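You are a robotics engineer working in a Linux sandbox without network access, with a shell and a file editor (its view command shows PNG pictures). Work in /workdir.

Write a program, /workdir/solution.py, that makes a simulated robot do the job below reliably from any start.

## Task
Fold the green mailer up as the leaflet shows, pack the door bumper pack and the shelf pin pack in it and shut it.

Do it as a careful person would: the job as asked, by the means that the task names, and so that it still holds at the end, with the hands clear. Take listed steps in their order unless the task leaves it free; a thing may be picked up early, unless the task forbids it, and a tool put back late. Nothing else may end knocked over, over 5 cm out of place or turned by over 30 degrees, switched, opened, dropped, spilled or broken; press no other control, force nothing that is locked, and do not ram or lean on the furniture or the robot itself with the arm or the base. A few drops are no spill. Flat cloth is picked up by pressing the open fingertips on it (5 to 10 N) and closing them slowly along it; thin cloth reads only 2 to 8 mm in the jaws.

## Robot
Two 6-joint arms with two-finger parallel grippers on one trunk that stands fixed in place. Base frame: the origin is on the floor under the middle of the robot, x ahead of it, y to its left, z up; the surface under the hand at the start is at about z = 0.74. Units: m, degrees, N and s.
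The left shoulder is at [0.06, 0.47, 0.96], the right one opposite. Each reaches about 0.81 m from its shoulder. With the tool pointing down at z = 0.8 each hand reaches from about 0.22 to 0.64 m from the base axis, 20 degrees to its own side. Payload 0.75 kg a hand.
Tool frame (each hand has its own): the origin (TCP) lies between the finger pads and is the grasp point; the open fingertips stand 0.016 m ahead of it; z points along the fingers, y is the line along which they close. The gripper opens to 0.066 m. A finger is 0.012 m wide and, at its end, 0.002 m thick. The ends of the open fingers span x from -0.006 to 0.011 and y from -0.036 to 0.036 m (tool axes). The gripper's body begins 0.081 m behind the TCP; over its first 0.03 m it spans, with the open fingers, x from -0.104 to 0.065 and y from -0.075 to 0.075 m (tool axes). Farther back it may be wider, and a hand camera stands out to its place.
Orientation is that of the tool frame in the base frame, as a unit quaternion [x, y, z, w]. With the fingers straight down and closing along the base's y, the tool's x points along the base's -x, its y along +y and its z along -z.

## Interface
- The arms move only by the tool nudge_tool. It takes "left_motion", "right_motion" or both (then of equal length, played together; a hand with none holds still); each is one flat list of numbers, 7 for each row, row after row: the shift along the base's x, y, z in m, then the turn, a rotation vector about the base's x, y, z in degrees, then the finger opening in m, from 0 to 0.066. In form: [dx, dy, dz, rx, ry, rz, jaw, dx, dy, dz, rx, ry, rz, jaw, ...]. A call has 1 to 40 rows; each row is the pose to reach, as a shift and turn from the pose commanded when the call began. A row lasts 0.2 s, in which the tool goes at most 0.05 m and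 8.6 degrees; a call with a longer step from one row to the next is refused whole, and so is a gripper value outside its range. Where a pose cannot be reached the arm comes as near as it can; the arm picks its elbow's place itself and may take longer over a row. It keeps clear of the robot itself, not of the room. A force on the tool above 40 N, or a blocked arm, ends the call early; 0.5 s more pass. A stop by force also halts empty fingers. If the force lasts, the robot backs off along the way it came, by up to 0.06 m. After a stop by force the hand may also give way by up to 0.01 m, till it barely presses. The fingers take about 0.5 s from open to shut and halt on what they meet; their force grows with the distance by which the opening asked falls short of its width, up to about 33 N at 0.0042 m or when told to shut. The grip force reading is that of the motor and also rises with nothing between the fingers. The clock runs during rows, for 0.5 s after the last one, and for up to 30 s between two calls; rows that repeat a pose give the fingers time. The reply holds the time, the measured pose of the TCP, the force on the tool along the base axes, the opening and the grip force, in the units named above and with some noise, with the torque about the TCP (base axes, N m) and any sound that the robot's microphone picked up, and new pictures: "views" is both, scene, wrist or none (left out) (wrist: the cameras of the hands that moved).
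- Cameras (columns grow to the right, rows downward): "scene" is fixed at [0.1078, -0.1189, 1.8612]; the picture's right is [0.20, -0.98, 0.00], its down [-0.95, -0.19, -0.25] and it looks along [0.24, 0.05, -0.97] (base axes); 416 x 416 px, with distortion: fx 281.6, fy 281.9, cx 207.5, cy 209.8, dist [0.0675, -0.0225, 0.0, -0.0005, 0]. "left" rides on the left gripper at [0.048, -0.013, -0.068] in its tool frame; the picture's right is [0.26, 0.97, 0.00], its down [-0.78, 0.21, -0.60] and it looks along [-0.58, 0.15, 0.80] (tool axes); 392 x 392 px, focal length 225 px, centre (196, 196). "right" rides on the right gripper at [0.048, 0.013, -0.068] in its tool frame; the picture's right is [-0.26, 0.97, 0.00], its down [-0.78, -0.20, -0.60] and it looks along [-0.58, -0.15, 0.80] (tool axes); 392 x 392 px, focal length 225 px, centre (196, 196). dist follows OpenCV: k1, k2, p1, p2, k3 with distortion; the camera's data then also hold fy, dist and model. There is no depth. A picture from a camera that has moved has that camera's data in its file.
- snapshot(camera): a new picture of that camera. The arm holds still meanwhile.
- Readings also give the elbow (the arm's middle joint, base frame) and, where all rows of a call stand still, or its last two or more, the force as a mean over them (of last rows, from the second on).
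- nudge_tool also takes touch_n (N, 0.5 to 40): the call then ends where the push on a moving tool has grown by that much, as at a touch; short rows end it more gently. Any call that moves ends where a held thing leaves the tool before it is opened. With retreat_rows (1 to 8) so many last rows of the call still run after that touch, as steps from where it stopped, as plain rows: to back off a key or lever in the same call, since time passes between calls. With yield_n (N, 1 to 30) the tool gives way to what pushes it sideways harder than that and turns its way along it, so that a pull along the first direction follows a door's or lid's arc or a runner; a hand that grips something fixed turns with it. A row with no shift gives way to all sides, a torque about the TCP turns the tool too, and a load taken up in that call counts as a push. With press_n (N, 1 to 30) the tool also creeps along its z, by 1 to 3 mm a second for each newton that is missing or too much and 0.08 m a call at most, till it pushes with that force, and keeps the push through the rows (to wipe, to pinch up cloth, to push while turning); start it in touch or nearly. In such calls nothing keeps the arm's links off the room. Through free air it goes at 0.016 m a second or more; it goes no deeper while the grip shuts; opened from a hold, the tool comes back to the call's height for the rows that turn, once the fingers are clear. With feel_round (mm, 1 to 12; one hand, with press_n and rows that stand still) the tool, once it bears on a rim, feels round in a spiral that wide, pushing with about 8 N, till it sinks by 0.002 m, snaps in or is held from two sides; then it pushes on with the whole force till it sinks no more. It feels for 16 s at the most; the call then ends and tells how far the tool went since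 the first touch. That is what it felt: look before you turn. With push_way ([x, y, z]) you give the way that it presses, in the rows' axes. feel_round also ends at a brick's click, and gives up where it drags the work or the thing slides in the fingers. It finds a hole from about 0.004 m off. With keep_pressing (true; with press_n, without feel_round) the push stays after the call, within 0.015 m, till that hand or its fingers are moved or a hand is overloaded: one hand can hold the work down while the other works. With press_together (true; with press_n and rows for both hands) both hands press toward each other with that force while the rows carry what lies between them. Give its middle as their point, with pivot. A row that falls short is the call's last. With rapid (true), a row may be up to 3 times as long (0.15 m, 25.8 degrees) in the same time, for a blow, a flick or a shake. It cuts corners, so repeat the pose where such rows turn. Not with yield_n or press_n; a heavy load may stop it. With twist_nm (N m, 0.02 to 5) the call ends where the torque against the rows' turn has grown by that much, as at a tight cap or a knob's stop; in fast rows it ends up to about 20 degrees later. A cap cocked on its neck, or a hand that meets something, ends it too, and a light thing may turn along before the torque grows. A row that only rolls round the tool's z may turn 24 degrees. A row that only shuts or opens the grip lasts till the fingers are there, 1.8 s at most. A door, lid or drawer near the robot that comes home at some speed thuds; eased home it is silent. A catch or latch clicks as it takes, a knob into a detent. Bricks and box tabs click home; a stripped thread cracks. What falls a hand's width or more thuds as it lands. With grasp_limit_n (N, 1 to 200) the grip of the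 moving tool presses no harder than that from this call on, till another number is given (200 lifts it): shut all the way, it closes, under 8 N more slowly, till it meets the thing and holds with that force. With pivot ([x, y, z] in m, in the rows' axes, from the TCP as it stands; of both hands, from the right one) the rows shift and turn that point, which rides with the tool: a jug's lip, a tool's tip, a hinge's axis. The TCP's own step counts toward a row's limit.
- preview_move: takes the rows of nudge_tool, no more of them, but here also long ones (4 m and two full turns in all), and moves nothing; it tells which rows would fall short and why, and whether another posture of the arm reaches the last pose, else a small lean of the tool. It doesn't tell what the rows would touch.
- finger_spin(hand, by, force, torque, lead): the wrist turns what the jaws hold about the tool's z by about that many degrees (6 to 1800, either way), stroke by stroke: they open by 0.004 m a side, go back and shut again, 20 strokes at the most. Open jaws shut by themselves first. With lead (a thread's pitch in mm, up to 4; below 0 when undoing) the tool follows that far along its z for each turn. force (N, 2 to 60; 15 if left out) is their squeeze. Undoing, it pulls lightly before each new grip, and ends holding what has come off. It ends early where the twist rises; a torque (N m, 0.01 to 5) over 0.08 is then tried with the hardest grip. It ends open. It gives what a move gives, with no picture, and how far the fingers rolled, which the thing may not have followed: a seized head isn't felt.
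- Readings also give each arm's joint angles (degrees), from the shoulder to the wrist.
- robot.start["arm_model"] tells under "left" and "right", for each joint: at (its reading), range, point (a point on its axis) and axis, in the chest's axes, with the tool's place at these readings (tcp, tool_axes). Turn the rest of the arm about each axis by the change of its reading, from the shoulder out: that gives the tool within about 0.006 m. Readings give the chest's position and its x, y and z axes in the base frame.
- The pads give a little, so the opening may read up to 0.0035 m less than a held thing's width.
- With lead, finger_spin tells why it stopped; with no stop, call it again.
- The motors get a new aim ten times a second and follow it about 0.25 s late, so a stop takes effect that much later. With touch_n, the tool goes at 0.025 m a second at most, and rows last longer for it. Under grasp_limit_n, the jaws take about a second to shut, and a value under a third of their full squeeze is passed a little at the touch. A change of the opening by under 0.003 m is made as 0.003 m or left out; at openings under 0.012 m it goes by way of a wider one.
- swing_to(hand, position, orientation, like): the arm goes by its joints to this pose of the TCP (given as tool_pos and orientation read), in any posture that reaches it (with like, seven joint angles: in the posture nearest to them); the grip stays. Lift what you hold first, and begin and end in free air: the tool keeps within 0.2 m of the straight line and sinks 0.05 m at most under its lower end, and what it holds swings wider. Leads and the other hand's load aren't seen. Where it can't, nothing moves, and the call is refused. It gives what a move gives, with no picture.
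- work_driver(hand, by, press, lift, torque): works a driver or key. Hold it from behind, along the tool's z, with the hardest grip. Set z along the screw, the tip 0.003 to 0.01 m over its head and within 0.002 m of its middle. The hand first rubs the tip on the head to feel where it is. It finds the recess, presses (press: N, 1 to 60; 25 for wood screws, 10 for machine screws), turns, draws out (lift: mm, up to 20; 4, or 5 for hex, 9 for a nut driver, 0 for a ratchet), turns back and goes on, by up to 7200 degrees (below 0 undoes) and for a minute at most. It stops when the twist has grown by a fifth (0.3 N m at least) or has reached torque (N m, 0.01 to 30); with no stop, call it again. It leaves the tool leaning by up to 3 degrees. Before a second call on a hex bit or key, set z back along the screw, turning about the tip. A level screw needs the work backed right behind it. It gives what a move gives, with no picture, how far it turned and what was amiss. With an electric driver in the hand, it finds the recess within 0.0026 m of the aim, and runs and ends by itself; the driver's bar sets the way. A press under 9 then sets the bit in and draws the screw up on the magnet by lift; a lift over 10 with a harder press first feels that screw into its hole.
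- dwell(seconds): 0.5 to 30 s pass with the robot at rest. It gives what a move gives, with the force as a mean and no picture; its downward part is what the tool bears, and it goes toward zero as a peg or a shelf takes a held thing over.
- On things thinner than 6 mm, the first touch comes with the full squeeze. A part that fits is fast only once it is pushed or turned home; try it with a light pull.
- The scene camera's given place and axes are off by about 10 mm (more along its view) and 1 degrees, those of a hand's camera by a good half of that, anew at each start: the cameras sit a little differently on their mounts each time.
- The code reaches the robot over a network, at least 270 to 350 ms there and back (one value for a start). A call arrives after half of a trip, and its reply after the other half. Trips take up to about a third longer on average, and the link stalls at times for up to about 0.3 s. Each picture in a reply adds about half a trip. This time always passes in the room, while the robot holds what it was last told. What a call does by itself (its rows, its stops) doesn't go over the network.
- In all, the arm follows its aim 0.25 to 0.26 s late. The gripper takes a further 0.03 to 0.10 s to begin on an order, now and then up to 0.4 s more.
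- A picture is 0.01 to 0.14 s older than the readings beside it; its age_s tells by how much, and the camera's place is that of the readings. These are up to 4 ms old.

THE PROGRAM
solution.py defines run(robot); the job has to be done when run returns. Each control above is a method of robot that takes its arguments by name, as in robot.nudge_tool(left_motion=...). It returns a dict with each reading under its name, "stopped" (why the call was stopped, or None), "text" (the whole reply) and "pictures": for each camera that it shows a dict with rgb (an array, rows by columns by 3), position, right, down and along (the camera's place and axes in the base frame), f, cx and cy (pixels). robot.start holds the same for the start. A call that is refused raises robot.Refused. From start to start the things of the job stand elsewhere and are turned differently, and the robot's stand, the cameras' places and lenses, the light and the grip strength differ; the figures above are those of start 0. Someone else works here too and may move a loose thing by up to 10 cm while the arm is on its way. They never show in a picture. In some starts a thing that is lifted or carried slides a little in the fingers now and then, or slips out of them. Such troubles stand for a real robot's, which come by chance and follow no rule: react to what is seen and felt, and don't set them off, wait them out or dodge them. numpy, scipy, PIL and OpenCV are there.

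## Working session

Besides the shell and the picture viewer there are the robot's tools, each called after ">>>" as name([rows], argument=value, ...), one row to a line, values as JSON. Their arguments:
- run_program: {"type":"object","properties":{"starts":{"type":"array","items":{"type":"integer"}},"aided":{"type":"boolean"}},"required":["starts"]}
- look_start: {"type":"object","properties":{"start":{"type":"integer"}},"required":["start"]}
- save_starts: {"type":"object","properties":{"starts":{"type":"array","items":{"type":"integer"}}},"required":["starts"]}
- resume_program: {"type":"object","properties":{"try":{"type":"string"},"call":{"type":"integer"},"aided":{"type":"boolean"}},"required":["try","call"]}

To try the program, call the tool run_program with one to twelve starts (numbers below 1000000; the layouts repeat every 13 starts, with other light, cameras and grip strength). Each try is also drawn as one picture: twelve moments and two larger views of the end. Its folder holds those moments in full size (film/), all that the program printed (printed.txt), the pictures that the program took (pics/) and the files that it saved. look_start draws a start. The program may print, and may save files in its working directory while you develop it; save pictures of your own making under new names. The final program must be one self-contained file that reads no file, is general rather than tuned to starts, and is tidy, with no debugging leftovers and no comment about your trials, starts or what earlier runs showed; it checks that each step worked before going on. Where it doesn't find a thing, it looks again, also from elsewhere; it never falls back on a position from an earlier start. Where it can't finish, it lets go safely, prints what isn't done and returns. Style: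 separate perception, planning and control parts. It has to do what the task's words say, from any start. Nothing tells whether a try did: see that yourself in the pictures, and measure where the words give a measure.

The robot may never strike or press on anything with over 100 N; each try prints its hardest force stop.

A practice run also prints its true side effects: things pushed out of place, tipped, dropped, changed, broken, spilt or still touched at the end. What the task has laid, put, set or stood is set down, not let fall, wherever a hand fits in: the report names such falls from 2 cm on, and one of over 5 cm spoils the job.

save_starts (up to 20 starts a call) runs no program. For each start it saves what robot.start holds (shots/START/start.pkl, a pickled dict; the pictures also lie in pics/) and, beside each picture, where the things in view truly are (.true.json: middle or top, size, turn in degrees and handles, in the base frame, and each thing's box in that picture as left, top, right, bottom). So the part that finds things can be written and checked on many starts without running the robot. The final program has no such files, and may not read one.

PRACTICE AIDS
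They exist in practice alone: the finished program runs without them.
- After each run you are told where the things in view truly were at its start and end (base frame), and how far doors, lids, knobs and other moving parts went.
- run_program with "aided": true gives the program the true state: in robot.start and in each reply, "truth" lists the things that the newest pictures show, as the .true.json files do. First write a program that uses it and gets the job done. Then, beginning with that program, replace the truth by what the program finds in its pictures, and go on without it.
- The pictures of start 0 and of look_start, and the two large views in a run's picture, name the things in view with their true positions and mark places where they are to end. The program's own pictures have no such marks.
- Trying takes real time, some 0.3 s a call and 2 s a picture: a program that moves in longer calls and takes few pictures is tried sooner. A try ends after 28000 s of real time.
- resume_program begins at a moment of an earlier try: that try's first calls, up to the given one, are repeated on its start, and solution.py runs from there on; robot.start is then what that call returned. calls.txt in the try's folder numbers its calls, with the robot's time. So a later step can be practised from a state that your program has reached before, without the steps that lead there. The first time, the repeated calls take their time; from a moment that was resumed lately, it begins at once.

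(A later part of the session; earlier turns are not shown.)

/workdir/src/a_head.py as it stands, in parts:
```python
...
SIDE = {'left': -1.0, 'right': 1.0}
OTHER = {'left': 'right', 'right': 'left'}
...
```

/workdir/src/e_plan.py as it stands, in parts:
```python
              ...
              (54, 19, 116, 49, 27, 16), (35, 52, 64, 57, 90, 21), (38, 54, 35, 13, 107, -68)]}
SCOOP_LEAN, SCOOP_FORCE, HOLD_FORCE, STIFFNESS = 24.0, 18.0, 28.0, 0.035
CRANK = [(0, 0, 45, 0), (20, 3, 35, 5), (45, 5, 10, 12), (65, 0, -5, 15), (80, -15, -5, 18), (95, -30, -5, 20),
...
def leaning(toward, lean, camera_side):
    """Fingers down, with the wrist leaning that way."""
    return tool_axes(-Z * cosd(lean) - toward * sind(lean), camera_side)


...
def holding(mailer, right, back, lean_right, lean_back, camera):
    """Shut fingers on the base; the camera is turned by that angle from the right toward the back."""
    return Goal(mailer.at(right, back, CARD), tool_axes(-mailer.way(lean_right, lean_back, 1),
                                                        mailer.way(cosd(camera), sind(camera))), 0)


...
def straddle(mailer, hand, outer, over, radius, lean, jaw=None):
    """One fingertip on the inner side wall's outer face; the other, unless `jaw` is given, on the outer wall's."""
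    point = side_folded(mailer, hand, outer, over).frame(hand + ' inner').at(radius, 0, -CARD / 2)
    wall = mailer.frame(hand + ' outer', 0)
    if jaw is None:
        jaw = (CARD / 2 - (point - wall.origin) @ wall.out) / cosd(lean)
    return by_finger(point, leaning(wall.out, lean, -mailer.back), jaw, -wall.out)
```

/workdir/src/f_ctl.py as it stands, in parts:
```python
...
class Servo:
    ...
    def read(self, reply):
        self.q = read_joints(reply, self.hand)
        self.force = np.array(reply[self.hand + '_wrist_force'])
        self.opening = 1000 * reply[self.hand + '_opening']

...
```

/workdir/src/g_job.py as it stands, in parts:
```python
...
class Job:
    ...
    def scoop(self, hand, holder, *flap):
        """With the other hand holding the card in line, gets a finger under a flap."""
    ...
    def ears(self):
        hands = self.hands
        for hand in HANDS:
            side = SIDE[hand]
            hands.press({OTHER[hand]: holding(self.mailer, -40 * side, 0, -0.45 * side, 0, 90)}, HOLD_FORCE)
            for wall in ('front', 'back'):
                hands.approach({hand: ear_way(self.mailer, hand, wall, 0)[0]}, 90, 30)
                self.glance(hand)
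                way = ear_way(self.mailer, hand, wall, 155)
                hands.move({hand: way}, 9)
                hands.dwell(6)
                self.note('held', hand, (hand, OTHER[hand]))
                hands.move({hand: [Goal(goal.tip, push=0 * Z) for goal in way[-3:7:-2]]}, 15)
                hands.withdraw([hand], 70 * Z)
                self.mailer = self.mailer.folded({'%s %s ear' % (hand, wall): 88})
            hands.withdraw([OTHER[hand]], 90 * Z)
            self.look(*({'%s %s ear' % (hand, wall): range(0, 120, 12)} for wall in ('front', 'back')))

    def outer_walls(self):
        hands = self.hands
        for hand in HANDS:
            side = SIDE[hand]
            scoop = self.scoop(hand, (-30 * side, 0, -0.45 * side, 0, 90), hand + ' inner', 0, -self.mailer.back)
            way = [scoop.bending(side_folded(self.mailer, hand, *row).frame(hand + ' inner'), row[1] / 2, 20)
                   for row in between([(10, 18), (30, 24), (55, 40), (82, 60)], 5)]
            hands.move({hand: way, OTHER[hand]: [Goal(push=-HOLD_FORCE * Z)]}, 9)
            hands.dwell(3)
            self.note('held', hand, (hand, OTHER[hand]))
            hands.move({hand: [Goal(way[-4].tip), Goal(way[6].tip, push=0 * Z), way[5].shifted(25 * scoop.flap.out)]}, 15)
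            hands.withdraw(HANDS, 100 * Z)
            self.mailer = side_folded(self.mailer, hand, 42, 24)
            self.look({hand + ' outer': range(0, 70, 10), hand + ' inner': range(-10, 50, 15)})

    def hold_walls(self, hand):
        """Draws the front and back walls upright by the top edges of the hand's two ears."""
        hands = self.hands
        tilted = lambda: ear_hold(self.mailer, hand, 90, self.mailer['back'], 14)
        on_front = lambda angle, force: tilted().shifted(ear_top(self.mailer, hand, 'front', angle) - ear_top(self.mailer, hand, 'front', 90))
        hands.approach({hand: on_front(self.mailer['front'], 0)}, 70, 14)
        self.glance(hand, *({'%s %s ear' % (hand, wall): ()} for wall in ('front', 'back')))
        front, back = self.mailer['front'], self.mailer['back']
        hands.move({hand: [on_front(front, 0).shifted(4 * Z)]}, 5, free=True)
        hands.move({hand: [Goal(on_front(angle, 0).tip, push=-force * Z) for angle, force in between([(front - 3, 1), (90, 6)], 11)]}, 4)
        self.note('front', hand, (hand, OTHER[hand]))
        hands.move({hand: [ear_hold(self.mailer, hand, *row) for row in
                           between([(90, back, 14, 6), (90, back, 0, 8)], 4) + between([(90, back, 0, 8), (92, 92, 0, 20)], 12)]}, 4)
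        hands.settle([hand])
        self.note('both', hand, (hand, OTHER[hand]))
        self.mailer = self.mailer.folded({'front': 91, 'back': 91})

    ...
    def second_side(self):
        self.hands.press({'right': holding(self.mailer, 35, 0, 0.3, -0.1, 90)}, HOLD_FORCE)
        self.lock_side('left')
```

```bash
cd /workdir; cat src/d_see.py; cat dev/h.py dev/build.py dev/dry.py dev/out.sh
```

```text
# ======================================================================= perception

NOTHING, INSIDE, OUTSIDE = (0, 0), (255, 0), (255, 255)


def square(size):
    return np.ones((size, size), np.uint8)


class Camera:
    """A pinhole camera: its place, its axes (right, down, along) as columns, and its lens."""

    def __init__(self, place, axes, focal, centre):
        self.place, self.axes, self.focal, self.centre = place, axes, focal, centre

    def moved(self, pivot, rotation, shift):
        return Camera(pivot + rotation @ (self.place - pivot) + shift, rotation @ self.axes, self.focal, self.centre)

    def pixels(self, points):
        """Picture coordinates, counted from the picture's corner."""
        local = (points - self.place) @ self.axes
        return local[..., :2] / np.maximum(local[..., 2:], 1.0) * self.focal + self.centre

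    def on_level(self, pixels, height):
        rays = np.c_[(pixels - self.centre) / self.focal, np.ones(len(pixels))] @ self.axes.T
        return self.place + rays * (height - self.place[2]) / np.minimum(rays[:, 2:], -1e-3)

    def fill(self, canvas, points, colour):
        """Paints the convex figure that these points span; what is too near is cut off."""
        depth = (points - self.place) @ self.axes[:, 2] - 10
        if depth.min() < 0:
            near, far = depth < 0, depth >= 0
            share = depth[far, None] / (depth[far, None] - depth[near])
            cuts = points[far, None] + share[..., None] * (points[near] - points[far, None])
            points = np.r_[points[far], cuts.reshape(-1, 3)]
        if len(points) > 2:
            spots = self.pixels(points) * len(canvas) / (2 * self.centre[1]) - 0.5
            cv2.fillConvexPoly(canvas, cv2.convexHull(np.round(16 * spots).astype(np.int32)), colour, shift=4)


class View:
    """A picture of a hand's camera, sorted into card, packs and the robot's own dark parts."""

    def __init__(self, picture, hand, q):
        self.hand, self.q = hand, q
        axes = Rotation.from_matrix(np.c_[picture['right'], picture['down'], picture['along']]).as_matrix()
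        self.as_read = Camera(1000 * np.array(picture['position']), axes, picture['f'],
                              np.array([picture['cx'], picture['cy']], float))
        red, green, blue = np.moveaxis(np.log(picture['rgb'].astype(np.float32) + 6), 2, 0)
        tint = green - np.maximum(red, blue)
        smooth, light = cv2.GaussianBlur(tint, (0, 0), 1.2), np.maximum(red, green)
        bright = light > np.percentile(light, 95) - 0.75
        card = np.percentile(np.r_[smooth[bright & (smooth > 0.15)], [0.25] * 200], 35)
        table = np.median(np.r_[smooth[bright & (smooth < 0.05)], [-0.07] * 200])
        pale = np.percentile(np.r_[light[smooth > 0.15], [np.percentile(light, 95) - 0.3] * 200], 85)
        greenness = np.clip(((tint - table) / (card - table) - 0.2) / 0.6, 0, 1)
        darkness = np.clip((pale - light - 0.35) / 0.3, 0, 1) * greenness
        robot = ((light < pale - 0.3) & (smooth < 0.75 * card)).astype(np.uint8)
        self.clear = 1 - cv2.dilate(cv2.morphologyEx(robot, cv2.MORPH_OPEN, square(5)), square(7)).astype(np.float32)
        self.card = np.dstack([greenness, darkness]).astype(np.float32)
        warmth = cv2.GaussianBlur(np.minimum(red, green) - blue, (0, 0), 0.8)
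        wood = np.median(np.r_[warmth[bright & (smooth < 0.05)], [0.2] * 200])
        self.packs = {'door bumper pack': (warmth < min(wood, 0.2) - 0.5) & (blue > green),
                      'shelf pin pack': (warmth > wood + 0.45) & (np.abs(red - green - 0.05 + table) < 0.2)}

    def camera(self, calibration):
        """The camera where it truly was."""
        (tcp, axes), (tip, true_axes) = forward(self.hand, self.q), calibration.tip(self.q)
        camera = self.as_read.moved(tcp, true_axes @ axes.T, tip - TCP_TO_TIP * true_axes[:, 2] - tcp)
        return camera.moved(camera.place, turn(true_axes @ calibration.tilt), true_axes @ calibration.mount)


def far_to_near(corners, normals, eye):
    """An order of the panels in which none hides a later one."""
    middles = np.array([points.mean(0) for points in corners])
    toward = normals * np.sign(((eye - middles) * normals).sum(1))[:, None]
    heights = [points @ toward.T - (middles * toward).sum(1) for points in corners]
    lowest, highest = np.array([h.min(0) for h in heights]), np.array([h.max(0) for h in heights])
    hides, left, order = np.minimum(-lowest.T, highest), list(range(len(corners))), []
    while left:
        order.append(left.pop(int(np.maximum(hides[np.ix_(left, left)] - 1, 0).sum(1).argmin())))
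    return order


def paint_mailer(canvas, camera, mailer):
    """Paints the mailer as the camera should see it."""
    names = list(PANELS)
    corners = [mailer.corners(name) for name in names]
    normals = np.array([mailer.pose(name)[0][:, 2] for name in names])
    for i in far_to_near(corners, normals, camera.place):
        name, points = names[i], corners[i]
        inside = (camera.place - points[0]) @ normals[i] > 0
        lift = normals[i] * (CARD if inside else -CARD) / 2
        if len(CUT_SIDES[name]):
            rim = points[CUT_SIDES[name]]
            facing = np.cross(rim[:, 1] - rim[:, 0], normals[i])
            facing *= np.sign(((rim[:, 0] - points.mean(0)) * facing).sum(1))[:, None]
            for side in rim[((camera.place - rim[:, 0]) * facing).sum(1) > 0]:
                camera.fill(canvas, np.r_[side + lift, side - lift], NOTHING)
        camera.fill(canvas, points + lift, INSIDE if inside else OUTSIDE)
        for slot in SLOTS if name == 'base' else ():
            camera.fill(canvas, slot @ mailer.pose(name)[0].T + mailer.pose(name)[1] + lift, NOTHING)


class Match:
    """Compares what was seen in some pictures with paintings of a model that has a few numbers free."""

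    def __init__(self, seen, weights, paint):
        self.seen, self.weights, self.paint = seen, weights, paint
        self.shrunk = {}

    def gap(self, values, shrink, blur):
        """Blurred difference between painting and pictures, at a `shrink`th of their size."""
        size = len(self.seen[0]) // shrink
        small = lambda image: cv2.resize(image, (size, size), interpolation=cv2.INTER_AREA)
        if shrink not in self.shrunk:
            self.shrunk[shrink] = [(small(s * w), small(w)) for s, w in zip(self.seen, self.weights)]
        gaps = []
        for i, (seen, weight) in enumerate(self.shrunk[shrink]):
            canvas = np.zeros((3 * size, 3 * size, 2), np.uint8)
            self.paint(canvas, i, values)
            gaps.append(cv2.GaussianBlur(small(canvas) * weight / 255 - seen, (0, 0), blur).ravel())
        return np.concatenate(gaps) * shrink

    def cost(self, values):
        return float(np.abs(self.gap(values, 2, 0.8)).sum())

    def refine(self, values, steps, spread, stages=((4, 2.0), (2, 1.5), (2, 0.8), (1, 1.0))):
        """Gauss-Newton from coarse to fine. `steps` move an edge by a pixel or so; `spread` is how far each
        number may lie from its first value. Gives the numbers and how much the pictures tell about them."""
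        first, values, prior = np.array(values, float), np.array(values, float), np.diag(np.asarray(spread) ** -2.0)
        for shrink, blur in stages:
            reach = np.asarray(steps) * shrink * blur
            slopes = np.array([self.gap(values + e, shrink, blur) - self.gap(values - e, shrink, blur)
                               for e in np.diag(reach)]) / (2 * reach[:, None]).astype(np.float32)
            told, gap = slopes @ slopes.T / 4, self.gap(values, shrink, blur)
            for _ in range(6):
                change = -np.linalg.solve(told + prior, slopes @ gap / 4 + prior @ (values - first))
                change /= max(1, np.abs(change / reach).max() / 2.5)
                trial = self.gap(values + change, shrink, blur)
                if trial @ trial > gap @ gap:
                    break
                values, gap = values + change, trial
                if np.abs(change / reach).max() < 0.05:
                    break
        return values, told


def card_match(views, paint, outside=0.6):
    return Match([view.card for view in views],
                 [view.clear[..., None] * np.float32([1, outside]) for view in views], paint)


def find_blank(views, calibrations):
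    """Rough place of the flat blank: slides and turns its outline over a plan of the table."""
    cell, corner, size = 6.0, np.array([-100.0, -600.0]), 200
    grid = np.dstack([*(corner[:, None, None] + cell * np.mgrid[:size, :size]), np.full((size, size), TABLE)])
    votes, count = np.zeros((size, size), np.float32), 0.5
    for view in views:
        camera = view.camera(calibrations[view.hand])
        spots = camera.pixels(grid).astype(np.float32)
        clear = cv2.remap(view.clear, spots, None, cv2.INTER_LINEAR)
        votes, count = votes + clear * (2 * cv2.remap(view.card[..., 0], spots, None, cv2.INTER_LINEAR) - 1), count + clear
    best = []
    for yaw in range(-180, 180, 4):
        stencil, flat = np.zeros((111, 111), np.float32), Mailer(0, 0, yaw)
        for name in PANELS:
            cv2.fillConvexPoly(stencil, np.round(flat.corners(name)[:, 1::-1] / cell + 55).astype(np.int32), 1)
        score = cv2.filter2D(votes / count, -1, stencil, borderType=cv2.BORDER_CONSTANT) / stencil.sum()
        best.append((score.max(), *(corner + cell * np.array(np.unravel_index(score.argmax(), score.shape))), yaw))
    return Mailer(*max(best)[1:]) if max(best)[0] > 0.35 else None


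def track(views, calibrations, mailer, unknown=(), drift=4.0):
    """Fits the mailer's place and its bent creases to the views. Each entry of `unknown` names creases that
    are first tried together over their whole range. Gives the mailer and the remaining doubt of each crease."""
    cameras, loose = [view.camera(calibrations[view.hand]) for view in views], [name for group in unknown for name in group]
    names = [name for name in CREASES if name in loose or mailer[name] != 0]
    model = lambda values: Mailer(*values[:3], dict(zip(names, values[3:])))
    match = card_match(views, lambda canvas, i, values: paint_mailer(canvas, cameras[i], model(values)))
    numbers = lambda guess: np.r_[guess.x, guess.y, guess.yaw, [guess[name] for name in names]]
    steps = np.r_[1, 1, 0.4, [0.4 if name in ('back', 'lid') else 1 for name in names]]
    spread = np.r_[drift, drift, drift / 2, [20 if name in loose else 4 for name in names]]
    for stages in (((8, 2.0),) * (drift > 8) + ((4, 2.0), (4, 0.8)), ((4, 0.8), (2, 1.0), (1, 1.0))):
        for group in unknown:
            guesses = [mailer] + [mailer.folded(dict(zip(group, angles))) for angles in product(*group.values())]
            mailer = min(guesses, key=lambda guess: match.cost(numbers(guess)))
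        values, told = match.refine(numbers(mailer), steps, spread, stages)
        mailer = model(values)
    doubt = np.sqrt(np.diag(np.linalg.inv(told + np.diag(spread ** -2.0))))
    return mailer, dict(zip(names, doubt[3:]))


def find_pack(name, views, calibrations, floor=TABLE):
    """The pack of that name as it lies on a level, from the views that show it best; None if none does."""
    found, (length, width, height) = [], Pack.SIZES[name]
    for view in views:
        mask = cv2.morphologyEx(view.packs[name].astype(np.uint8), cv2.MORPH_CLOSE, square(5))
        blobs = cv2.findContours(cv2.morphologyEx(mask, cv2.MORPH_OPEN, square(3)), cv2.RETR_EXTERNAL,
                                 cv2.CHAIN_APPROX_SIMPLE)[0]
        if blobs:
            camera, blob = view.camera(calibrations[view.hand]), cv2.convexHull(max(blobs, key=cv2.contourArea))
            outline = camera.on_level(blob[:, 0] + 0.5, floor + height * 0.7)[:, :2].astype(np.float32)
            share = cv2.contourArea(outline) / (length * width)
            if 0.45 < share < 2.4 and cv2.contourArea(blob) > 150:
                seen = cv2.fillConvexPoly(np.zeros_like(view.card), blob, (1, 0))
                found.append((cv2.contourArea(blob) * min(share, 1) ** 3, cv2.minAreaRect(outline)[0], camera, seen,
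                              np.maximum(view.clear, seen[..., 0])[..., None] * np.float32([1, 0])))
    if not found:
        return None
    _, middles, cameras, seen, weights = zip(*sorted(found, key=lambda item: -item[0])[:2])
    match = Match(seen, weights, lambda canvas, i, v: cameras[i].fill(canvas, Pack(name, *v, floor).corners(), INSIDE))
    start = min(((*middles[0], yaw) for yaw in range(0, 180, 12)), key=match.cost)
    return Pack(name, *match.refine(start, [1, 1, 2], [30, 30, 30])[0], floor)


class Sighting:
    """The camera's pose against the flat blank in one view, and how well that view fixes it."""

    def __init__(self, view, calibration, mailer, rough):
        self.view, self.mailer, start = view, mailer, view.camera(calibration)
        green = np.argwhere(view.card[..., 0] * view.clear > 0.5)[::20, ::-1]
        self.pivot = np.median(start.on_level(np.r_[green, [start.centre]], TABLE), axis=0)
        placed = lambda values: start.moved(self.pivot, about(values[:3], 1), values[3:])
        match = card_match([view], lambda canvas, _, values: paint_mailer(canvas, placed(values), mailer), 0)
        stages = ((8, 2.0), (8, 1.0), (4, 1.5), (4, 0.8), (2, 1.0)) if rough else ((2, 1.0), (1, 1.0), (1, 0.8))
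        values, told = match.refine(np.zeros(6), [1.2, 1.2, 0.5, 1, 1, 2.5], [3, 3, 6, 30, 30, 12], stages)
        self.camera, self.misfit = placed(values), match.cost(values) / max(len(green), 1)
        doubt = np.linalg.inv(told + 1e-4 * np.eye(6)) + np.diag([0.08, 0.08, 0.05, 0.3, 0.3, 0.3]) ** 2
        self.scale = np.linalg.cholesky(np.linalg.inv(doubt)).T

    def miss(self, calibration, mailer):
        """How far off this view is, in units of its doubt, with the arm so and the blank there."""
        camera = self.view.camera(calibration).moved(
            mailer.at(), about(Z, self.mailer.yaw - mailer.yaw), self.mailer.at() - mailer.at())
        spin = turn_between(self.camera.axes, camera.axes)
        shift = camera.place - self.camera.moved(self.pivot, turn(spin), 0).place
        return self.scale @ np.r_[np.degrees(spin), shift]


def calibrate(views, mailer):
    """Finds the errors of both arms and cameras, and the flat blank's place, from many views of it."""
    spread = np.array([0.7, 0.5, 0.7, 2, 2, 2, 4, 4, 3, 3, 3, 3, 0.5, 0.5, 0.5])
    values = np.r_[np.zeros(30), mailer.x, mailer.y, mailer.yaw]
    unpack = lambda v: ({hand: Calibration(hand, v[15 * i:15 * i + 15]) for i, hand in enumerate(HANDS)},
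                        Mailer(*v[30:]))
    for rough in (True, False):
        calibrations, mailer = unpack(values)
        sightings = [Sighting(view, calibrations[view.hand], mailer, rough) for view in views]

        def misses(v):
            arms, blank_now = unpack(v)
            return np.concatenate([s.miss(arms[s.view.hand], blank_now) for s in sightings] + [v[:30] / np.tile(spread, 2)])
        for loss in ('soft_l1', 'cauchy'):
            values = least_squares(misses, values, loss=loss, f_scale=2.0, max_nfev=25).x
    scatter = np.linalg.norm(misses(values)[:-30].reshape(-1, 6), axis=1)
    return (*unpack(values), scatter, sightings)



# ---- development harness
import pickle as _pk, builtins as _bi, traceback as _tb, base64 as _b64, zlib as _zl
np.set_printoptions(precision=1, suppress=True, linewidth=200)
TN = lambda n: n + ' wall' if n.split()[-1] in ('front', 'back', 'outer', 'inner') else n.replace('tuck', 'tuck flap').replace('top', 'wall top').replace('wing', 'lid wing')
AB = lambda n: ''.join(w[0] for w in n.split()) if ' ' in n else n
_out, _log, _T, _ck = [], [], {}, {}
def print(*a, **k): _out.append(' '.join(str(x) for x in a))
def _truth(r): return {t['name'].replace('green mailer ', ''): t for t in r.get('truth') or []}
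def _fmt(m, names=CREASES): return '@%.0f %.0f %.1f ' % (m.x, m.y, m.yaw) + ' '.join('%s=%.0f' % (AB(n), m[n]) for n in names if abs(m[n]) > 1.5)
class _Spy:
    def __init__(s, robot):
        s._r = robot; s.start = robot.start; s.Refused = robot.Refused; s.n = 0; s.dry = getattr(robot, 'dry', None) is True; s.fresh = {}
        _log.append(('start', {}, robot.start, 0)); _T.update(_truth(robot.start))
    def __getattr__(s, n):
        f = getattr(s._r, n)
        def g(**kw):
            if n != 'snapshot' and '_job' in globals() and not s.dry: _ck['c%d' % s.n] = _pk.dumps(_save(_job))
            r = f(**kw); s.n += 1; _log.append((n, kw, r, s.n)); T = _truth(r); _T.update(T); s.fresh.update(T)
            for w in ('click', 'thud', 'crack', 'tear', 'snap', 'crunch'):
                if n != 'snapshot' and w in r.get('text', ''): i = r['text'].index(w); print('   sound', s.n, r['text'][max(i - 25, 0):i + 30].replace('\n', ' ')); break
            return r
        return g
def _true_mailer(m, T):
    if 'green mailer' not in _T: return m
    t = _T['green mailer']; m = m.placed(1e3 * t['centre'][0], 1e3 * t['centre'][1], t['yaw']).folded({n: T[TN(n)]['now'] for n in CREASES if TN(n) in T})
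    ks = [n for n in ('front', 'back', 'left outer', 'right outer') if TN(n) in T]
    if ks: m = m.placed(*least_squares(lambda p: np.r_[np.concatenate([m.placed(*p).frame(n).origin[:2] - 1e3 * np.array(T[TN(n)]['pivot'][:2]) for n in ks]), p[0] - m.x, p[1] - m.y, p[2] - m.yaw], [m.x, m.y, m.yaw]).x)
    a, b = getattr(_job, 'gauge', ((0, 0, 0), (0, 0, 0))); p = about(Z, b[2] - a[2])[:2, :2] @ (m.x - a[0], m.y - a[1])
    return m.placed(p[0] + b[0], p[1] + b[1], m.yaw + b[2] - a[2])
def _note(s, tag, hand=None, cams=None):
    r = s.hands.robot
    if r.dry: return
    r.fresh = {}
    for c in cams or ([hand] if hand else ['scene']): r.snapshot(camera=c)
    m = _true_mailer(s.mailer, r.fresh) if _T else s.mailer; M = np.array([m.right, m.back, Z]); tilt = r.fresh.get('green mailer', {}).get('tilt')
    print(r.n, tag, _fmt(m, [n for n in CREASES if TN(n) in r.fresh]), 'TILT%d' % tilt if tilt else '', *([] if hand is None else ['| miss', M @ s.hands[hand].miss(), 'F', M @ s.hands[hand].force, 'op %.1f' % s.hands[hand].opening]))
Job.note = _note
_track = track; _looks = []
def track(views, cals, mailer, *a, **k):
    r = _job.hands.robot
    if r.dry: return mailer, dict.fromkeys(CREASES, 1.0)
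    _looks.append(dict(n=r.n, nv=len(views), m=(mailer.x, mailer.y, mailer.yaw, mailer.angles), a=a, k=k, cal={h: c.values for h, c in cals.items()}, q=[v.q for v in views]))
    if _T:
        t = _true_mailer(mailer, _T); _looks[-1]['true'] = (t.x, t.y, t.yaw, t.angles)
    if TRUE_EYES and _T:
        print(r.n, 'TRUE', _fmt(t)); return t, dict.fromkeys(CREASES, 1.0)
    m, d = _track(views, cals, mailer, *a, **k)
    if _T: print(r.n, 'SEEN', _fmt(m), '| err %.1f %.1f %.1f' % (m.x - t.x, m.y - t.y, m.yaw - t.yaw), ' '.join('%s%+.0f' % (AB(n), m[n] - t[n]) for n in CREASES if abs(m[n] - t[n]) > 3))
    else: print(r.n, 'SEEN', _fmt(m))
    return m, d
def _save(j):
    S = {h: {**j.hands[h].__dict__, 'calibration': j.hands[h].calibration.values} for h in HANDS}; m = j.mailer
    return dict(n=j.hands.robot.n, S=S, m=m and (m.x, m.y, m.yaw, m.angles), P={k: p and (*p.foot[:2], p.yaw, p.foot[2]) for k, p in j.packs.items()}, T=dict(_T),
                X={k: v for k, v in j.__dict__.items() if k not in ('hands', 'mailer', 'packs')})
def _load(j, c):
    for h in HANDS: j.hands[h].__dict__.update(c['S'][h]); j.hands[h].calibration = Calibration(h, c['S'][h]['calibration'])
    j.mailer = c['m'] and Mailer(*c['m']); j.packs = {k: p and Pack(k, *p) for k, p in c['P'].items()}; j.hands.robot.n = c['n']; _T.update(c['T']); j.__dict__.update(c['X'])
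def run(robot):
    global _job
    spy = _Spy(robot); c = CHECKPOINT and _pk.loads(_zl.decompress(_b64.b64decode(CHECKPOINT)))
    if c and 'left_tool_pos' not in spy.start:
        spy.start = dict(spy.start)
        for h in HANDS: spy.start.update({h + '_joint angles': np.insert(np.degrees(c['S'][h]['q']), 2, 0), h + '_tool_pos': forward(h, c['S'][h]['q'])[0] / 1e3, h + '_wrist_force': [0, 0, 0], h + '_opening': 0})
    try:
        j = _job = Job(spy)
        if c: _load(j, c)
        if spy.dry: robot.attach(j)
        steps = j.steps(); i = FIRST
        for i, (name, step) in list(enumerate(steps))[FIRST:LAST + 1]:
            _ck[i] = _pk.dumps(_save(j)); print('== step', i, name, 'call', spy.n, 't %.0f' % j.hands.reply.get('time', 0))
            step()
            if i == 0 and _T and not spy.dry: t = _true_mailer(j.mailer, _truth(spy.start)); j.gauge = (t.x, t.y, t.yaw), (j.mailer.x, j.mailer.y, j.mailer.yaw)
            if i == 0 and not spy.dry: print('cal', *[j.hands[h].calibration.values for h in HANDS], 'scatter', j.scatter, _fmt(j.mailer), [(p.foot[:2], round(p.yaw)) for p in j.packs.values() if p])
        _ck[i + 1] = _pk.dumps(_save(j)); print('== end call', spy.n, 't %.0f' % j.hands.reply.get('time', 0))
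    except BaseException:
        t = _tb.format_exc(); print(t[-700:]); _bi.print(t[-300:])
    finally:
        if not spy.dry:
            _pk.dump(_log, open('log.pkl', 'wb')); _pk.dump(_ck, open('ck.pkl', 'wb')); _pk.dump(_looks, open('looks.pkl', 'wb')); open('out.txt', 'w').write('\n'.join(_out) + '\n')
# build.py FIRST LAST [run folder with checkpoint] [true] [x=extra.py]
import sys,glob,pickle,zlib,base64
a=sys.argv[1:]; first,last=int(a[0]),int(a[1]); run=next((x for x in a[2:] if x[0].isdigit()),None); ck=None
if run:
    run=glob.glob('/workdir/runs/%s*'%run)[0]; raw=pickle.load(open(run+'/ck.pkl','rb'))[next((x for x in a[2:] if x[0]=='c' and x[1:].isdigit()),first)]; ck=base64.b64encode(zlib.compress(raw)).decode(); print('resume',run.split('/')[-1],'call',pickle.loads(raw)['n'])
src=''.join(open(f).read() for f in sorted(glob.glob('/workdir/src/[a-g]_*.py')))
ex=''.join(open(x[2:]).read() for x in a if x.startswith('x='))
open('/workdir/solution.py','w').write(src+'\nFIRST, LAST, TRUE_EYES, CHECKPOINT = %r\n'%((first,last,'true' in a,ck),)+open('/workdir/dev/h.py').read()+ex)
# dry run: a robot with play that checks the rows and the clearances; eyes return what is expected
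import sys,pickle,numpy as np
from scipy.spatial import cKDTree
from scipy.spatial.transform import Rotation as Rot
g={}; exec(compile(open('/workdir/solution.py').read(),'solution.py','exec'),g)
c={}; exec(open('/workdir/dev/chk.py').read(),c); H=('left','right'); N=int(sys.argv[1]) if len(sys.argv)>1 else 4
SK={}
def skin(h,jaw):
    k=(h,round(jaw/4)*4)
    if k not in SK:
        out,names=[],[]
        for n,b in c['hand_parts'](h,k[1]).items():
            m=7 if n in('rail','body','d405','fing+','fing-') else 3; t=np.linspace(0,1,m); e=sum((x.ravel()%1==0)*1 for x in np.meshgrid(t,t,t)); P=c['_samp'](b,m)[e>=2]; out.append(P); names+=[n.strip('+-')]*len(P)
        SK[k]=np.vstack(out),np.array(names)
    return SK[k]
class Fake:
    class Refused(Exception): pass
    dry=True
    def __init__(s,n):
        s.start=pickle.load(open(f'/workdir/shots/{n}/start.pkl','rb')); s.r=dict(s.start); s.n=0
    def attach(s,j):
        s.goal={}; pl=j.hands._play
        def play(rows,o): s.rows=rows; pl(rows,o)
        j.hands._play=play
        s.j=j; s.q={h:j.hands[h].q for h in H}; s.p={}; s.R={}; s.jaw={h:j.hands[h].jaw for h in H}
        for h in H: s.p[h],s.R[h]=j.hands[h].command; s.put(h)
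        s.off={h:j.hands[h].model[12:].copy() for h in H}
    def put(s,h):
        q=s.q[h]; p,R=g['forward'](h,q); s.r[h+'_tool_pos']=list(p/1e3); s.r[h+'_joint angles']=list(np.insert(np.degrees(q),2,0)); s.r[h+'_opening']=s.jaw[h]/1e3
    def check(s,W):
        P={}; m=s.j.mailer; m=getattr(s.j,'shape',None) or m
        def w(k,d,lim):
            if d<lim: W[k]=min(W.get(k,99),d)
        for h in H:
            tip,R=s.j.hands[h].calibration.tip(s.goal[h]); S,nm=skin(h,s.jaw[h]); A=P[h]=S@R.T+tip; hi=~np.isin(nm,['tip','fing'])
            w(h[0]+'/table',A[hi,2].min()-740,10); w(h[0]+'/PLATE',np.hypot(np.maximum(A[:,0]-160,0),np.maximum(A[:,2]-830,0)).min(),24)
            z=A[:,1]<-40
            if z.any(): w(h[0]+'/LEAFLET',(520+.5*(A[z,2]-740)-A[z,0]).min(),0)
            w(h[0]+'/elbow',np.degrees(s.q[h][2]),28); w(h[0]+'/roll',180-np.degrees(np.abs(s.q[h][[3,5]]).max()),20)
            if m is not None and A[:,2].min()<1010:
                for n in g['PANELS']:
                    if n=='base' or m.corners(n)[:,2].max()<748: continue
                    d=c['pdist'](m,n,A); i=np.where(hi,d-6,d).argmin(); w('%s.%s/%s'%(h[0],nm[i],g['AB'](n)),d[i],10 if hi[i] else 3)
        w('HANDS',cKDTree(P['left']).query(P['right'],distance_upper_bound=60)[0].min(),30)
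    def nudge_tool(s,**kw):
        s.r=dict(s.r); s.n+=1; D=np.radians([.17,.72,.43,.25,.2,.2]); M={h:np.array(kw[h+'_motion']).reshape(-1,7) for h in H if h+'_motion' in kw}; W={}; end={}
        for h,m in M.items():
            mm=np.r_[np.zeros((1,7)),m]; assert np.linalg.norm(np.diff(mm[:,:3],axis=0),axis=1).max()<=.05; assert 0<=m[:,6].min() and m[:,6].max()<=.066
            rr=Rot.from_rotvec(mm[:,3:6],degrees=True); a=np.degrees((rr[1:]*rr[:-1].inv()).magnitude()).max(); assert a<=8.6,a
        for i in range(len(m)):
            for h,m in M.items():
                p=s.p[h]+1e3*m[i,:3]; R=Rot.from_rotvec(m[i,3:6],degrees=True).as_matrix()@s.R[h]; end[h]=p,R
                q=g['inverse'](h,p+s.off[h][:3],R@g['turn'](s.off[h][3:]),s.q[h]); q=q+g['weight_sag'](h,q); sv=s.j.hands[h]
                s.q[h]=np.clip(s.q[h],q-D,q+D); s.jaw[h]=1e3*m[i,6]
            for h in H: s.goal[h]=s.rows[h][i][1] if h in M else s.j.hands[h].aim
            if i%2==0 or i==len(m)-1: s.check(W)
        for h in M:
            s.p[h],s.R[h]=end[h]; s.put(h)
            if s.jaw[h]==0 and kw.get('grasp_limit_n',200)<200: s.held=h
            if s.jaw[h]>0 and getattr(s,'held',0)==h: s.held=None
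            if getattr(s,'held',0)==h: s.r[h+'_opening']=(44 if h=='left' else 49)/1e3
        if W and set(W)!=getattr(s,'W',0):
            s.W=set(W)
            import traceback; fr=[f for f in traceback.extract_stack() if f.filename=='solution.py' and hasattr(g['Job'],f.name)]
            g['print']('  ',s.n,'>'.join(f.name for f in fr),fr[-1].line[:50] if fr[-1].line else '','::',' '.join('%s %.0f'%kv for kv in W.items()))
        s.r['time']+=.2*len(m)+.9; s.r['text']=''; s.r['stopped']=None
        return s.r
    def snapshot(s,camera): return s.start
    def dwell(s,seconds): s.r['time']+=seconds; return s.r
f=Fake(N); T={t['name']:t for t in __import__('json').load(open(f'/workdir/shots/{N}/pics/000_scene.true.json'))} if 0 else None
g['View']=lambda *a:None
g['find_blank']=lambda *a:g['Mailer'](*c['TP'][N])
g['calibrate']=lambda v,m:({h:g['Calibration'](h) for h in H},m,0,0)
g['find_pack']=lambda name,*a,**k:f.j.packs.get(name) or g['Pack'](name,*((400,-295,30) if name[0]=='d' else (365,353,100)))
def fake_track(views,cals,m,unknown=(),drift=4):
    for grp in unknown:
        m=m.folded({n:(10 if n.split()[-1] in('top','inner') else 20) for n in grp if m[n]==0 and n not in ('back','lid') and 'outer' not in n})
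    return m,dict.fromkeys(g['CREASES'],1.)
g['track']=fake_track
g['run'](f); print('\n'.join(l[-420:] if 'File' in l else l[:210] for l in g['_out'])); print('dry',f.n,'calls',round(f.r['time']),'s')
cd /workdir; N=${1:-$(ls runs | tail -1 | cut -c1-3)}; for r in runs/${N}*; do echo $r; grep -v '^cal' $r/out.txt | cut -c1-${2:-200} | tr -s ' '; done
```

```bash
cd /workdir; cat dev/chk.py dev/hold.py dev/pics.py dev/ev.py
```

```text
# offline clearance checker and wire-frame drawing
import glob
for f in sorted(glob.glob('/workdir/src/[a-f]_*.py')): exec(compile(open(f).read(), f, 'exec'))
np.set_printoptions(precision=1, suppress=True, linewidth=200)
def _box(x0,x1,y0,y1,z0,z1): return np.array([[x,y,z] for z in (z0,z1) for x,y in ((x0,y0),(x1,y0),(x1,y1),(x0,y1))],float)
def hand_parts(hand,jaw):
    P={}
    for s,n in ((1,'+'),(-1,'-')):
        j=jaw/2
        def sec(z):
            t=-z/68; return [[x,s*y,z] for x,y in ((-6-26*t,j+4*t),(6+16*t,j+4*t),(6+16*t,j+2+24*t),(-6-26*t,j+2+24*t))]
        P['tip'+n]=np.array(sec(0)+sec(-15)); P['fing'+n]=np.array(sec(-15)+sec(-68)); P['carr'+n]=_box(-25,15,s*(j+4),s*(j+24),-68,-97)
    y=13*SIDE[hand]
    P['rail']=_box(-30,12,-76,76,-97,-121); P['cam']=_box(30,62,y-13,y+13,-86,-111); P['d405']=_box(-104,-30,-21,21,-111,-156); P['body']=_box(-35,28,-32,32,-121,-235)
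    return P
def _samp(b,n=7):
    t=np.linspace(0,1,n); a,c,d=[g.ravel()[:,None] for g in np.meshgrid(t,t,t)]
    f=lambda q:(q[0]*(1-a)+q[1]*a)*(1-c)+(q[3]*(1-a)+q[2]*a)*c
    return f(b[:4])*(1-d)+f(b[4:])*d
def cloud(hand,g,jaw=None):
    jaw=g.jaw if g.jaw is not None else jaw or 0
    return {k:_samp(b,11 if k in('rail','body','d405') else 7)@g.axes.T+g.tip for k,b in hand_parts(hand,jaw).items()}
def pdist(m,name,P):
    f=m.frame(name); o=PANELS[name].outline; d=P-f.origin; q=np.c_[d@f.out,d@f.along]; w=d@f.normal
    a=o; b=np.roll(o,-1,0); e=b-a; t=np.clip(((q[:,None]-a)*e).sum(2)/(e*e).sum(1),0,1); ed=np.linalg.norm(q[:,None]-a-t[...,None]*e,axis=2).min(1)
    with np.errstate(all='ignore'):
        ins=(((a[:,1]>q[:,1:])!=(b[:,1]>q[:,1:]))&(q[:,:1]<a[:,0]+(q[:,1:]-a[:,1])*e[:,0]/e[:,1])).sum(1)%2==1
    return np.hypot(np.where(ins,0,ed),w)-1.5
def clear(m,hand,g,other=None,lim=10,jaw=None,tag='',skip=()):
    C=cloud(hand,g,jaw); out=[]
    for k,P in C.items():
        for n in PANELS:
            if n in skip or (k.startswith('tip') and n=='base'): continue
            d=pdist(m,n,P).min()
            if d<lim and not k.startswith('tip') and not (k.startswith('fing') and d>3): out.append('%s/%s %.0f'%(k,n,d))
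        if not k.startswith(('tip','fing')) and P[:,2].min()-740<lim+3: out.append('%s/table %.0f'%(k,P[:,2].min()-740))
        d=np.hypot(np.maximum(P[:,0]-160,0),np.maximum(P[:,2]-830,0)).min()
        if d<26: out.append('%s/PLATE %.0f'%(k,d))
        z=(P[:,1]<-40)&(P[:,0]>520+.5*(P[:,2]-740))
        if z.any(): out.append(k+'/LEAFLET')
    if other is not None:
        from scipy.spatial import cKDTree
        O=cloud(OTHER[hand],other); T=cKDTree(np.vstack(list(O.values()))); d,k=min((T.query(P)[0].min(),k) for k,P in C.items())
        if d<45: out.append('%s/OTHER %.0f'%(k,d))
    q=inverse(hand,g.tip-16*g.axes[:,2],g.axes); reach=np.linalg.norm(g.tip-215.4*g.axes[:,2]-SHOULDER[hand])
    ok=q is not None and (q>JOINT_LOW).all() and (q<JOINT_HIGH).all()
    print(tag,hand[0],'r%.0f'%reach,'' if ok else 'UNREACHABLE',None if q is None else np.degrees(q).round().astype(int),'; '.join(out))
def draw(items,path='v/d.png',s=.9,cols=2):
    """items: (mailer,{hand:goal}); each gets a view from the front and one from the left side"""
    ims=[]
    for m,hs in items:
        row=[]
        for ax in (np.array([m.right,-Z]),np.array([m.back,-Z]),np.array([m.right,-m.back])):
            W,H=int(480*s),int(330*s); im=np.full((H,W,3),255,'u1'); c=m.at(0,30 if ax[0]@m.back>.5 or ax[1]@Z==0 else 0,140)
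            pr=lambda P:np.round((P-c)@ax.T*s+[W/2,H/2]).astype('i4')
            for n in PANELS: cv2.polylines(im,[pr(m.corners(n))],True,(0,150,0),1,cv2.LINE_AA)
            for h,g in hs.items():
                for b in hand_parts(h,g.jaw or 0).values(): cv2.polylines(im,[cv2.convexHull(pr(b@g.axes.T+g.tip))],True,(200,0,0) if h=='left' else (0,0,200),1,cv2.LINE_AA)
            row.append(im)
        ims.append(np.hstack(row))
    cv2.imwrite(path,np.vstack(ims))
import pickle,time
TP=pickle.load(open('/workdir/dev/truepose.pkl','rb'))
def logviews(run):
    """[(call number, hand, View, truth)] of a run's log"""
    L=pickle.load(open(run+'/log.pkl','rb')); out=[]; q={}
    for i,(n,kw,r) in enumerate(L):
        for h in HANDS:
            if h+'_tool_pos' in r: q[h]=read_joints(r,h)
        for h,p in (r.get('pictures') or {}).items():
            if h in HANDS:
                v=View(p,h,q[h]); v.rgb=p['rgb']; v.call=i; v.truth=r.get('truth'); out.append(v)
    return out
def overlay(v,cam,m):
    c=np.zeros((784,784,2),'u1'); paint_mailer(c,cam,m); c=c[::2,::2]; e=cv2.morphologyEx(c,cv2.MORPH_GRADIENT,square(2)).max(2)>0
    im=v.rgb[...,::-1].copy(); im[v.clear<.5]//=2; im[e]=(255,0,255); return im[::-1,::-1]
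def sheet(ims,cols=4,sc=.85,path='v/m.png'):
    ims=list(ims)
    while len(ims)%cols: ims.append(np.zeros_like(ims[0]))
    cv2.imwrite(path,cv2.resize(np.vstack([np.hstack(ims[r:r+cols]) for r in range(0,len(ims),cols)]),None,fx=sc,fy=sc,interpolation=cv2.INTER_AREA))
exec(open('dev/chk.py').read())
from scipy.spatial import cKDTree
from scipy.optimize import differential_evolution
def panel_points(m,skip=('base',)):
    out=[]
    for n in PANELS:
        if n in skip: continue
        o=PANELS[n].outline; g=np.mgrid[o[:,0].min():o[:,0].max():4,o[:,1].min():o[:,1].max():4].reshape(2,-1).T
        g=g[[cv2.pointPolygonTest(o.astype('f4'),tuple(map(float,p)),False)>=0 for p in g]]
        e=np.vstack([np.linspace(a,b,int(np.linalg.norm(b-a)/3)+2) for a,b in zip(o,np.roll(o,-1,0))]); g=np.r_[g,e]; f=m.frame(n)
        out.append(f.origin+g[:,:1]*f.out+g[:,1:]*f.along)
    return np.vstack(out)
def skin(hand,jaw):
    out=[]
    for k,b in hand_parts(hand,jaw).items():
        n=9 if k in('rail','body','d405','fing+','fing-') else 4; t=np.linspace(0,1,n); e=sum((g.ravel()%1==0)*1 for g in np.meshgrid(t,t,t)); out.append(_samp(b,n)[e>=2 if n==9 else e>=1])
    return np.vstack(out)
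def search(tag,hand,states,goals,bounds,want=(0,0),wt=.05,make=None):
    m=states[0]; A=cKDTree(np.vstack([panel_points(k) for k in states])); B=cKDTree(np.vstack([np.vstack(list(cloud(OTHER[hand],g).values())) for g in goals])); P0=skin(hand,0); hi=P0[:,2]<-60
    def parts(x):
        g=(make or holding)(m,*x); P=P0@g.axes.T+g.tip; q=inverse(hand,g.tip-16*g.axes[:,2],g.axes)
        if q is None: return [-50]
        return [A.query(P,distance_upper_bound=30)[0].min()-1.5,B.query(P,distance_upper_bound=70)[0].min()-22,P[hi,2].min()-746,np.hypot(np.maximum(P[:,0]-160,0),np.maximum(P[:,2]-830,0)).min()-25,np.degrees(min((q-JOINT_LOW).min(),(JOINT_HIGH-q).min(),(q[2]-.55)))-4,np.maximum(P[:,1]+40,520+.5*(P[:,2]-740)-P[:,0]).min()+8]
    r=differential_evolution(lambda x:-min(min(parts(x)),18)+wt*np.hypot(x[0]-want[0],x[1]-want[1])+3*np.hypot(x[2],x[3]),bounds,popsize=12,maxiter=30,seed=1,polish=False)
    x=np.round(r.x,2); print(tag,hand,'(%.0f, %.0f, %.2f, %.2f, %.0f)'%tuple(x),'card/other/table/plate/joint/leaflet',np.minimum(parts(x),99)); return (make or holding)(m,*x)
BD=lambda u0,u1,v0,v1:[(u0,u1),(v0,v1),(-.8,.8),(-.6,.6),(-180,180)]
# pics.py RUN n[:cam] ... [s=scale] [c=cols] [z=half width of the crop round the fingertips]
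import sys
exec(open('/workdir/dev/chk.py').read())
run=glob.glob('/workdir/runs/%s*'%sys.argv[1])[0]; L=pickle.load(open(run+'/log.pkl','rb')); o=dict(a.split('=') for a in sys.argv[2:] if '=' in a); ims=[]
for a in sys.argv[2:]:
    if '=' in a: continue
    for n,kw,r,i in L:
        if i==int(a):
            for h,p in r['pictures'].items():
                im=p['rgb'][...,::-1]; im=im if h=='scene' else im[::-1,::-1]; z=int(o.get('z',0))
                if h=='scene': im=im[110:290,110:290] if 'full' not in o else im
                elif z: im=im[196-z:196+z,196-z:196+z]
                im=cv2.resize(im,(392,392),interpolation=cv2.INTER_CUBIC); cv2.putText(im,'%d %s'%(i,h),(3,14),0,.5,(0,0,255),1); ims.append(im)
sheet(ims,int(o.get('c',min(4,len(ims)))),float(o.get('s',.8)))
# ev.py RUN [look numbers]: track() offline against the truth, with overlays in v/m.png
import sys
exec(open('/workdir/dev/chk.py').read())
AB = lambda n: ''.join(w[0] for w in n.split()) if ' ' in n else n
def looks(run):
    run=glob.glob('/workdir/runs/%s*'%run)[0]; L=pickle.load(open(run+'/log.pkl','rb')); out=[]
    for k in pickle.load(open(run+'/looks.pkl','rb')):
        pics=[(h,p) for n,kw,r,i in L if i<=k['n'] and n=='snapshot' for h,p in r['pictures'].items() if h in HANDS][-k['nv']:]
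        k['views']=[View(p,h,q) for (h,p),q in zip(pics,k['q'])]
        for v,(h,p) in zip(k['views'],pics): v.rgb=p['rgb']
        k['cals']={h:Calibration(h,v) for h,v in k['cal'].items()}; out.append(k)
    return out
if __name__=='__main__':
    ims=[]; K=looks(sys.argv[1])
    for k in [K[int(i)] for i in sys.argv[2:]] or K:
        t0=time.time(); m,d=track(k['views'],k['cals'],Mailer(*k['m']),*k['a'],**k['k']); t=Mailer(*k.get('true',k['m']))
        print(k['n'],'%.1fs'%(time.time()-t0),'err %.1f %.1f %.1f'%(m.x-t.x,m.y-t.y,m.yaw-t.yaw),' '.join('%s=%.0f(%.0f~%.1f)'%(AB(n),m[n],t[n],d[n]) for n in d))
        ims+=[overlay(v,v.camera(k['cals'][v.hand]),m) for v in k['views']]
    sheet(ims[-8:],4 if len(ims)>2 else 2,.8 if len(ims)>2 else 1.3)
```

View /workdir/start0/pics/000_scene.png

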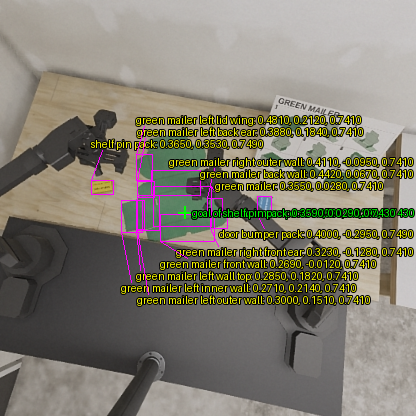

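```bash
cd /workdir; python3 - <<'E'
import re
p='src/g_job.py'; s=open(p).read()
s=s.replace("holding(self.mailer, -40 * side, 0, -0.45 * side, 0, 90)","holding(self.mailer, *ASIDE[OTHER[hand]])")
s=s.replace("self.scoop(hand, (-30 * side, 0, -0.45 * side, 0, 90), hand","self.scoop(hand, ASIDE[OTHER[hand]], hand")
s=s.replace("            side = SIDE[hand]\n","")
s=s.replace("holding(self.mailer, 35, 0, 0.3, -0.1, 90)","holding(self.mailer, 24, 6, 0.26, -0.22, 128)")
s=s.replace("on_front = lambda angle, force:","on_front = lambda angle:").replace("on_front(self.mailer['front'], 0)","on_front(self.mailer['front'])").replace("on_front(front, 0)","on_front(front)").replace("on_front(angle, 0)","on_front(angle)")
open(p,'w').write(s)
p='src/e_plan.py'; s=open(p).read()
s=s.replace("SCOOP_LEAN, SCOOP_FORCE","ASIDE = {'left': (-42, -5, -0.28, 0.05, -49), 'right': (44, 13, 0.16, -0.24, 127)}\nSCOOP_LEAN, SCOOP_FORCE",1)
s=s.replace("leaning(wall.out, lean, -mailer.back), jaw, -wall.out)","leaning(wall.out, lean, mailer.back), jaw, -wall.out)")
open(p,'w').write(s)
E
python3 dev/build.py 3 8 022; python3 dev/dry.py 4
```

```text
resume 022_start4 call 73
: self.path(hand, goals, step, by_joints) for hand, goals in ways.items()}
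                   ~~~~~~~~~^^^^^^^^^^^^^^^^^^^^^^^^^^^^^^
  File "solution.py", line 830, in path
    raise Trouble('the %s hand cannot reach %s' % (hand, np.round(end)))
Trouble: the left hand cannot reach [316. 137. 896.]

== step 3 fold the front wall call 73 t 0
== step 4 fold the back wall call 93 t 57
   22 back_wall>drag hands.move(ways, 15) :: l.tip/front -1 l.fing/lfe 2 r.fing/rfe -1
   23 back_wall>drag hands.move({hand: [way[-1].shifted(-hands[hand].mi :: l.tip/front -1
== step 5 fold the ears in call 135 t 172
   61 ears hands.move({hand: way}, 9) :: l.fing/lfe 2 l.tip/lfe -1
   67 ears hands.move({hand: way}, 9) :: l.fing/lbe -1 l.tip/lbe -1
   81 ears hands.move({hand: way}, 9) :: r.fing/rfe 2 r.tip/rfe -1
   87 ears hands.move({hand: way}, 9) :: r.fing/rbe -1 r.tip/rbe -1
== step 6 fold the outer side walls call 187 t 324
== step 7 lock the right side wall call 229 t 439
^^^^^^^^^^^^^^^^^^^^^^^^^^^^^^^^^^^^^^^^^^^^^^^^^^^^^^^^^^^^^^
  File "solution.py", line 845, in move
    paths = {hand: self.path(hand, goals, step, by_joints) for hand, goals in ways.items()}
                   ~~~~~~~~~^^^^^^^^^^^^^^^^^^^^^^^^^^^^^^
  File "solution.py", line 830, in path
    raise Trouble('the %s hand cannot reach %s' % (hand, np.round(end)))
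Trouble: the left hand cannot reach [316. 137. 896.]

dry 125 calls 439 s
```

```bash
cd /workdir; python3 dev/build.py 3 6 022
```

```text
resume 022_start4 call 73
```

>>> resume_program(try="022_start4", call=73, aided=true)

```text
start 4: the program ran to its end; ended at 682 s after 187 calls; force stops 0; side effects: none; picture: runs/028_start4/film.png
truly, at the start (base frame, m): green mailer middle [0.334, 0.038, 0.741], turned -94.0 degrees; door bumper pack middle [0.454, -0.21, 0.749], turned 110.0 degrees; green mailer inside top [0.338, 0.038, 0.743], turned -94.0 degrees; shelf pin pack middle [0.48, 0.357, 0.749], turned -172.0 degrees; green mailer right outer wall middle [0.323, -0.097, 0.741], turned to 0.0 degrees (shut 90.0, open 0.0); green mailer right wall top middle [0.321, -0.131, 0.741], turned to 0.0 degrees (shut 90.0, open 0.0); green mailer right back ear middle [0.418, -0.098, 0.741], turned to 0.0 degrees (shut 90.0, open 0.0); green mailer right inner wall middle [0.318, -0.166, 0.741], turned to 0.0 degrees (shut 90.0, open 0.0); green mailer right front ear middle [0.23, -0.083, 0.741], turned to -0.0 degrees (shut 90.0, open 0.0); green mailer back wall middle [0.429, 0.031, 0.741], turned to -0.0 degrees (shut 90.0, open 0.0); green mailer front wall middle [0.239, 0.045, 0.741], turned to 0.0 degrees (shut 90.0, open 0.0); green mailer left wall top middle [0.347, 0.207, 0.741], turned to 0.0 degrees (shut 90.0, open 0.0); green mailer right lid wing middle [0.515, -0.092, 0.741], turned to 0.0 degrees (shut 90.0, open 0.0); green mailer left inner wall middle [0.349, 0.241, 0.741], turned to 0.0 degrees (shut 90.0, open 0.0); green mailer left outer wall middle [0.344, 0.173, 0.741], turned to 0.0 degrees (shut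 90.0, open 0.0); green mailer lid middle [0.523, 0.023, 0.741], turned to -0.0 degrees (shut 90.0, open 0.0)
truly, at the end (base frame, m): green mailer middle [0.34, 0.048, 0.742], turned -89.0 degrees; door bumper pack middle [0.358, -0.371, 0.749], turned 1.0 degrees; green mailer inside top [0.344, 0.048, 0.743], turned -89.0 degrees; shelf pin pack middle [0.332, 0.455, 0.749], turned -179.0 degrees; green mailer right wall top middle [0.342, -0.122, 0.742], turned to -0.1 degrees (shut 90.0, open 0.0); green mailer left outer wall middle [0.339, 0.183, 0.742], turned to 0.1 degrees (shut 90.0, open 0.0); green mailer left wall top middle [0.339, 0.218, 0.742], turned to -0.2 degrees (shut 90.0, open 0.0); green mailer right outer wall middle [0.342, -0.087, 0.742], turned to 0.0 degrees (shut 90.0, open 0.0); green mailer right inner wall middle [0.342, -0.156, 0.742], turned to 0.1 degrees (shut 90.0, open 0.0); green mailer left front ear middle [0.245, 0.176, 0.742], turned to 0.0 degrees (shut 90.0, open 0.0); green mailer right front ear middle [0.247, -0.081, 0.742], turned to 0.0 degrees (shut 90.0, open 0.0); green mailer left inner wall middle [0.339, 0.252, 0.742], turned to -0.1 degrees (shut 90.0, open 0.0); green mailer left back ear middle [0.433, 0.178, 0.742], turned to 0.1 degrees (shut 90.0, open 0.0); green mailer right back ear middle [0.436, -0.08, 0.742], turned to 0.0 degrees (shut 90.0, open 0.0); green mailer front wall middle [0.245, 0.047, 0.742], turned to 0.0 degrees (shut 90.0, open 0.0); green mailer back wall middle [0.436, 0.049, 0.742], turned to -0.0 degrees (shut 90.0, open 0.0)
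truly, parts that move: green mailer right outer wall turns from 90 (shut) to 0 (open) degrees: 0 at the start, 0 to 0.1 on the way, 0 at the end; green mailer right wall top turns from 90 (shut) to 0 (open) degrees: 0 at the start, -0.1 to 0.1 on the way, -0.1 at the end; green mailer right back ear turns from 90 (shut) to 0 (open) degrees: 0 at the start, 0 to 0.1 on the way, 0 at the end; green mailer right inner wall turns from 90 (shut) to 0 (open) degrees: 0 at the start, 0 to 0.1 on the way, 0.1 at the end; green mailer right front ear turns from 90 (shut) to 0 (open) degrees: -0 at the start, -0 to -0 on the way, 0 at the end; green mailer back wall turns from 90 (shut) to 0 (open) degrees: -0 at the start, -0 to -0 on the way, -0 at the end; green mailer front wall turns from 90 (shut) to 0 (open) degrees: 0 at the start, 0 to 0.1 on the way, 0 at the end; green mailer left wall top turns from 90 (shut) to 0 (open) degrees: 0 at the start, -0.2 to 0.1 on the way, -0.2 at the end
```

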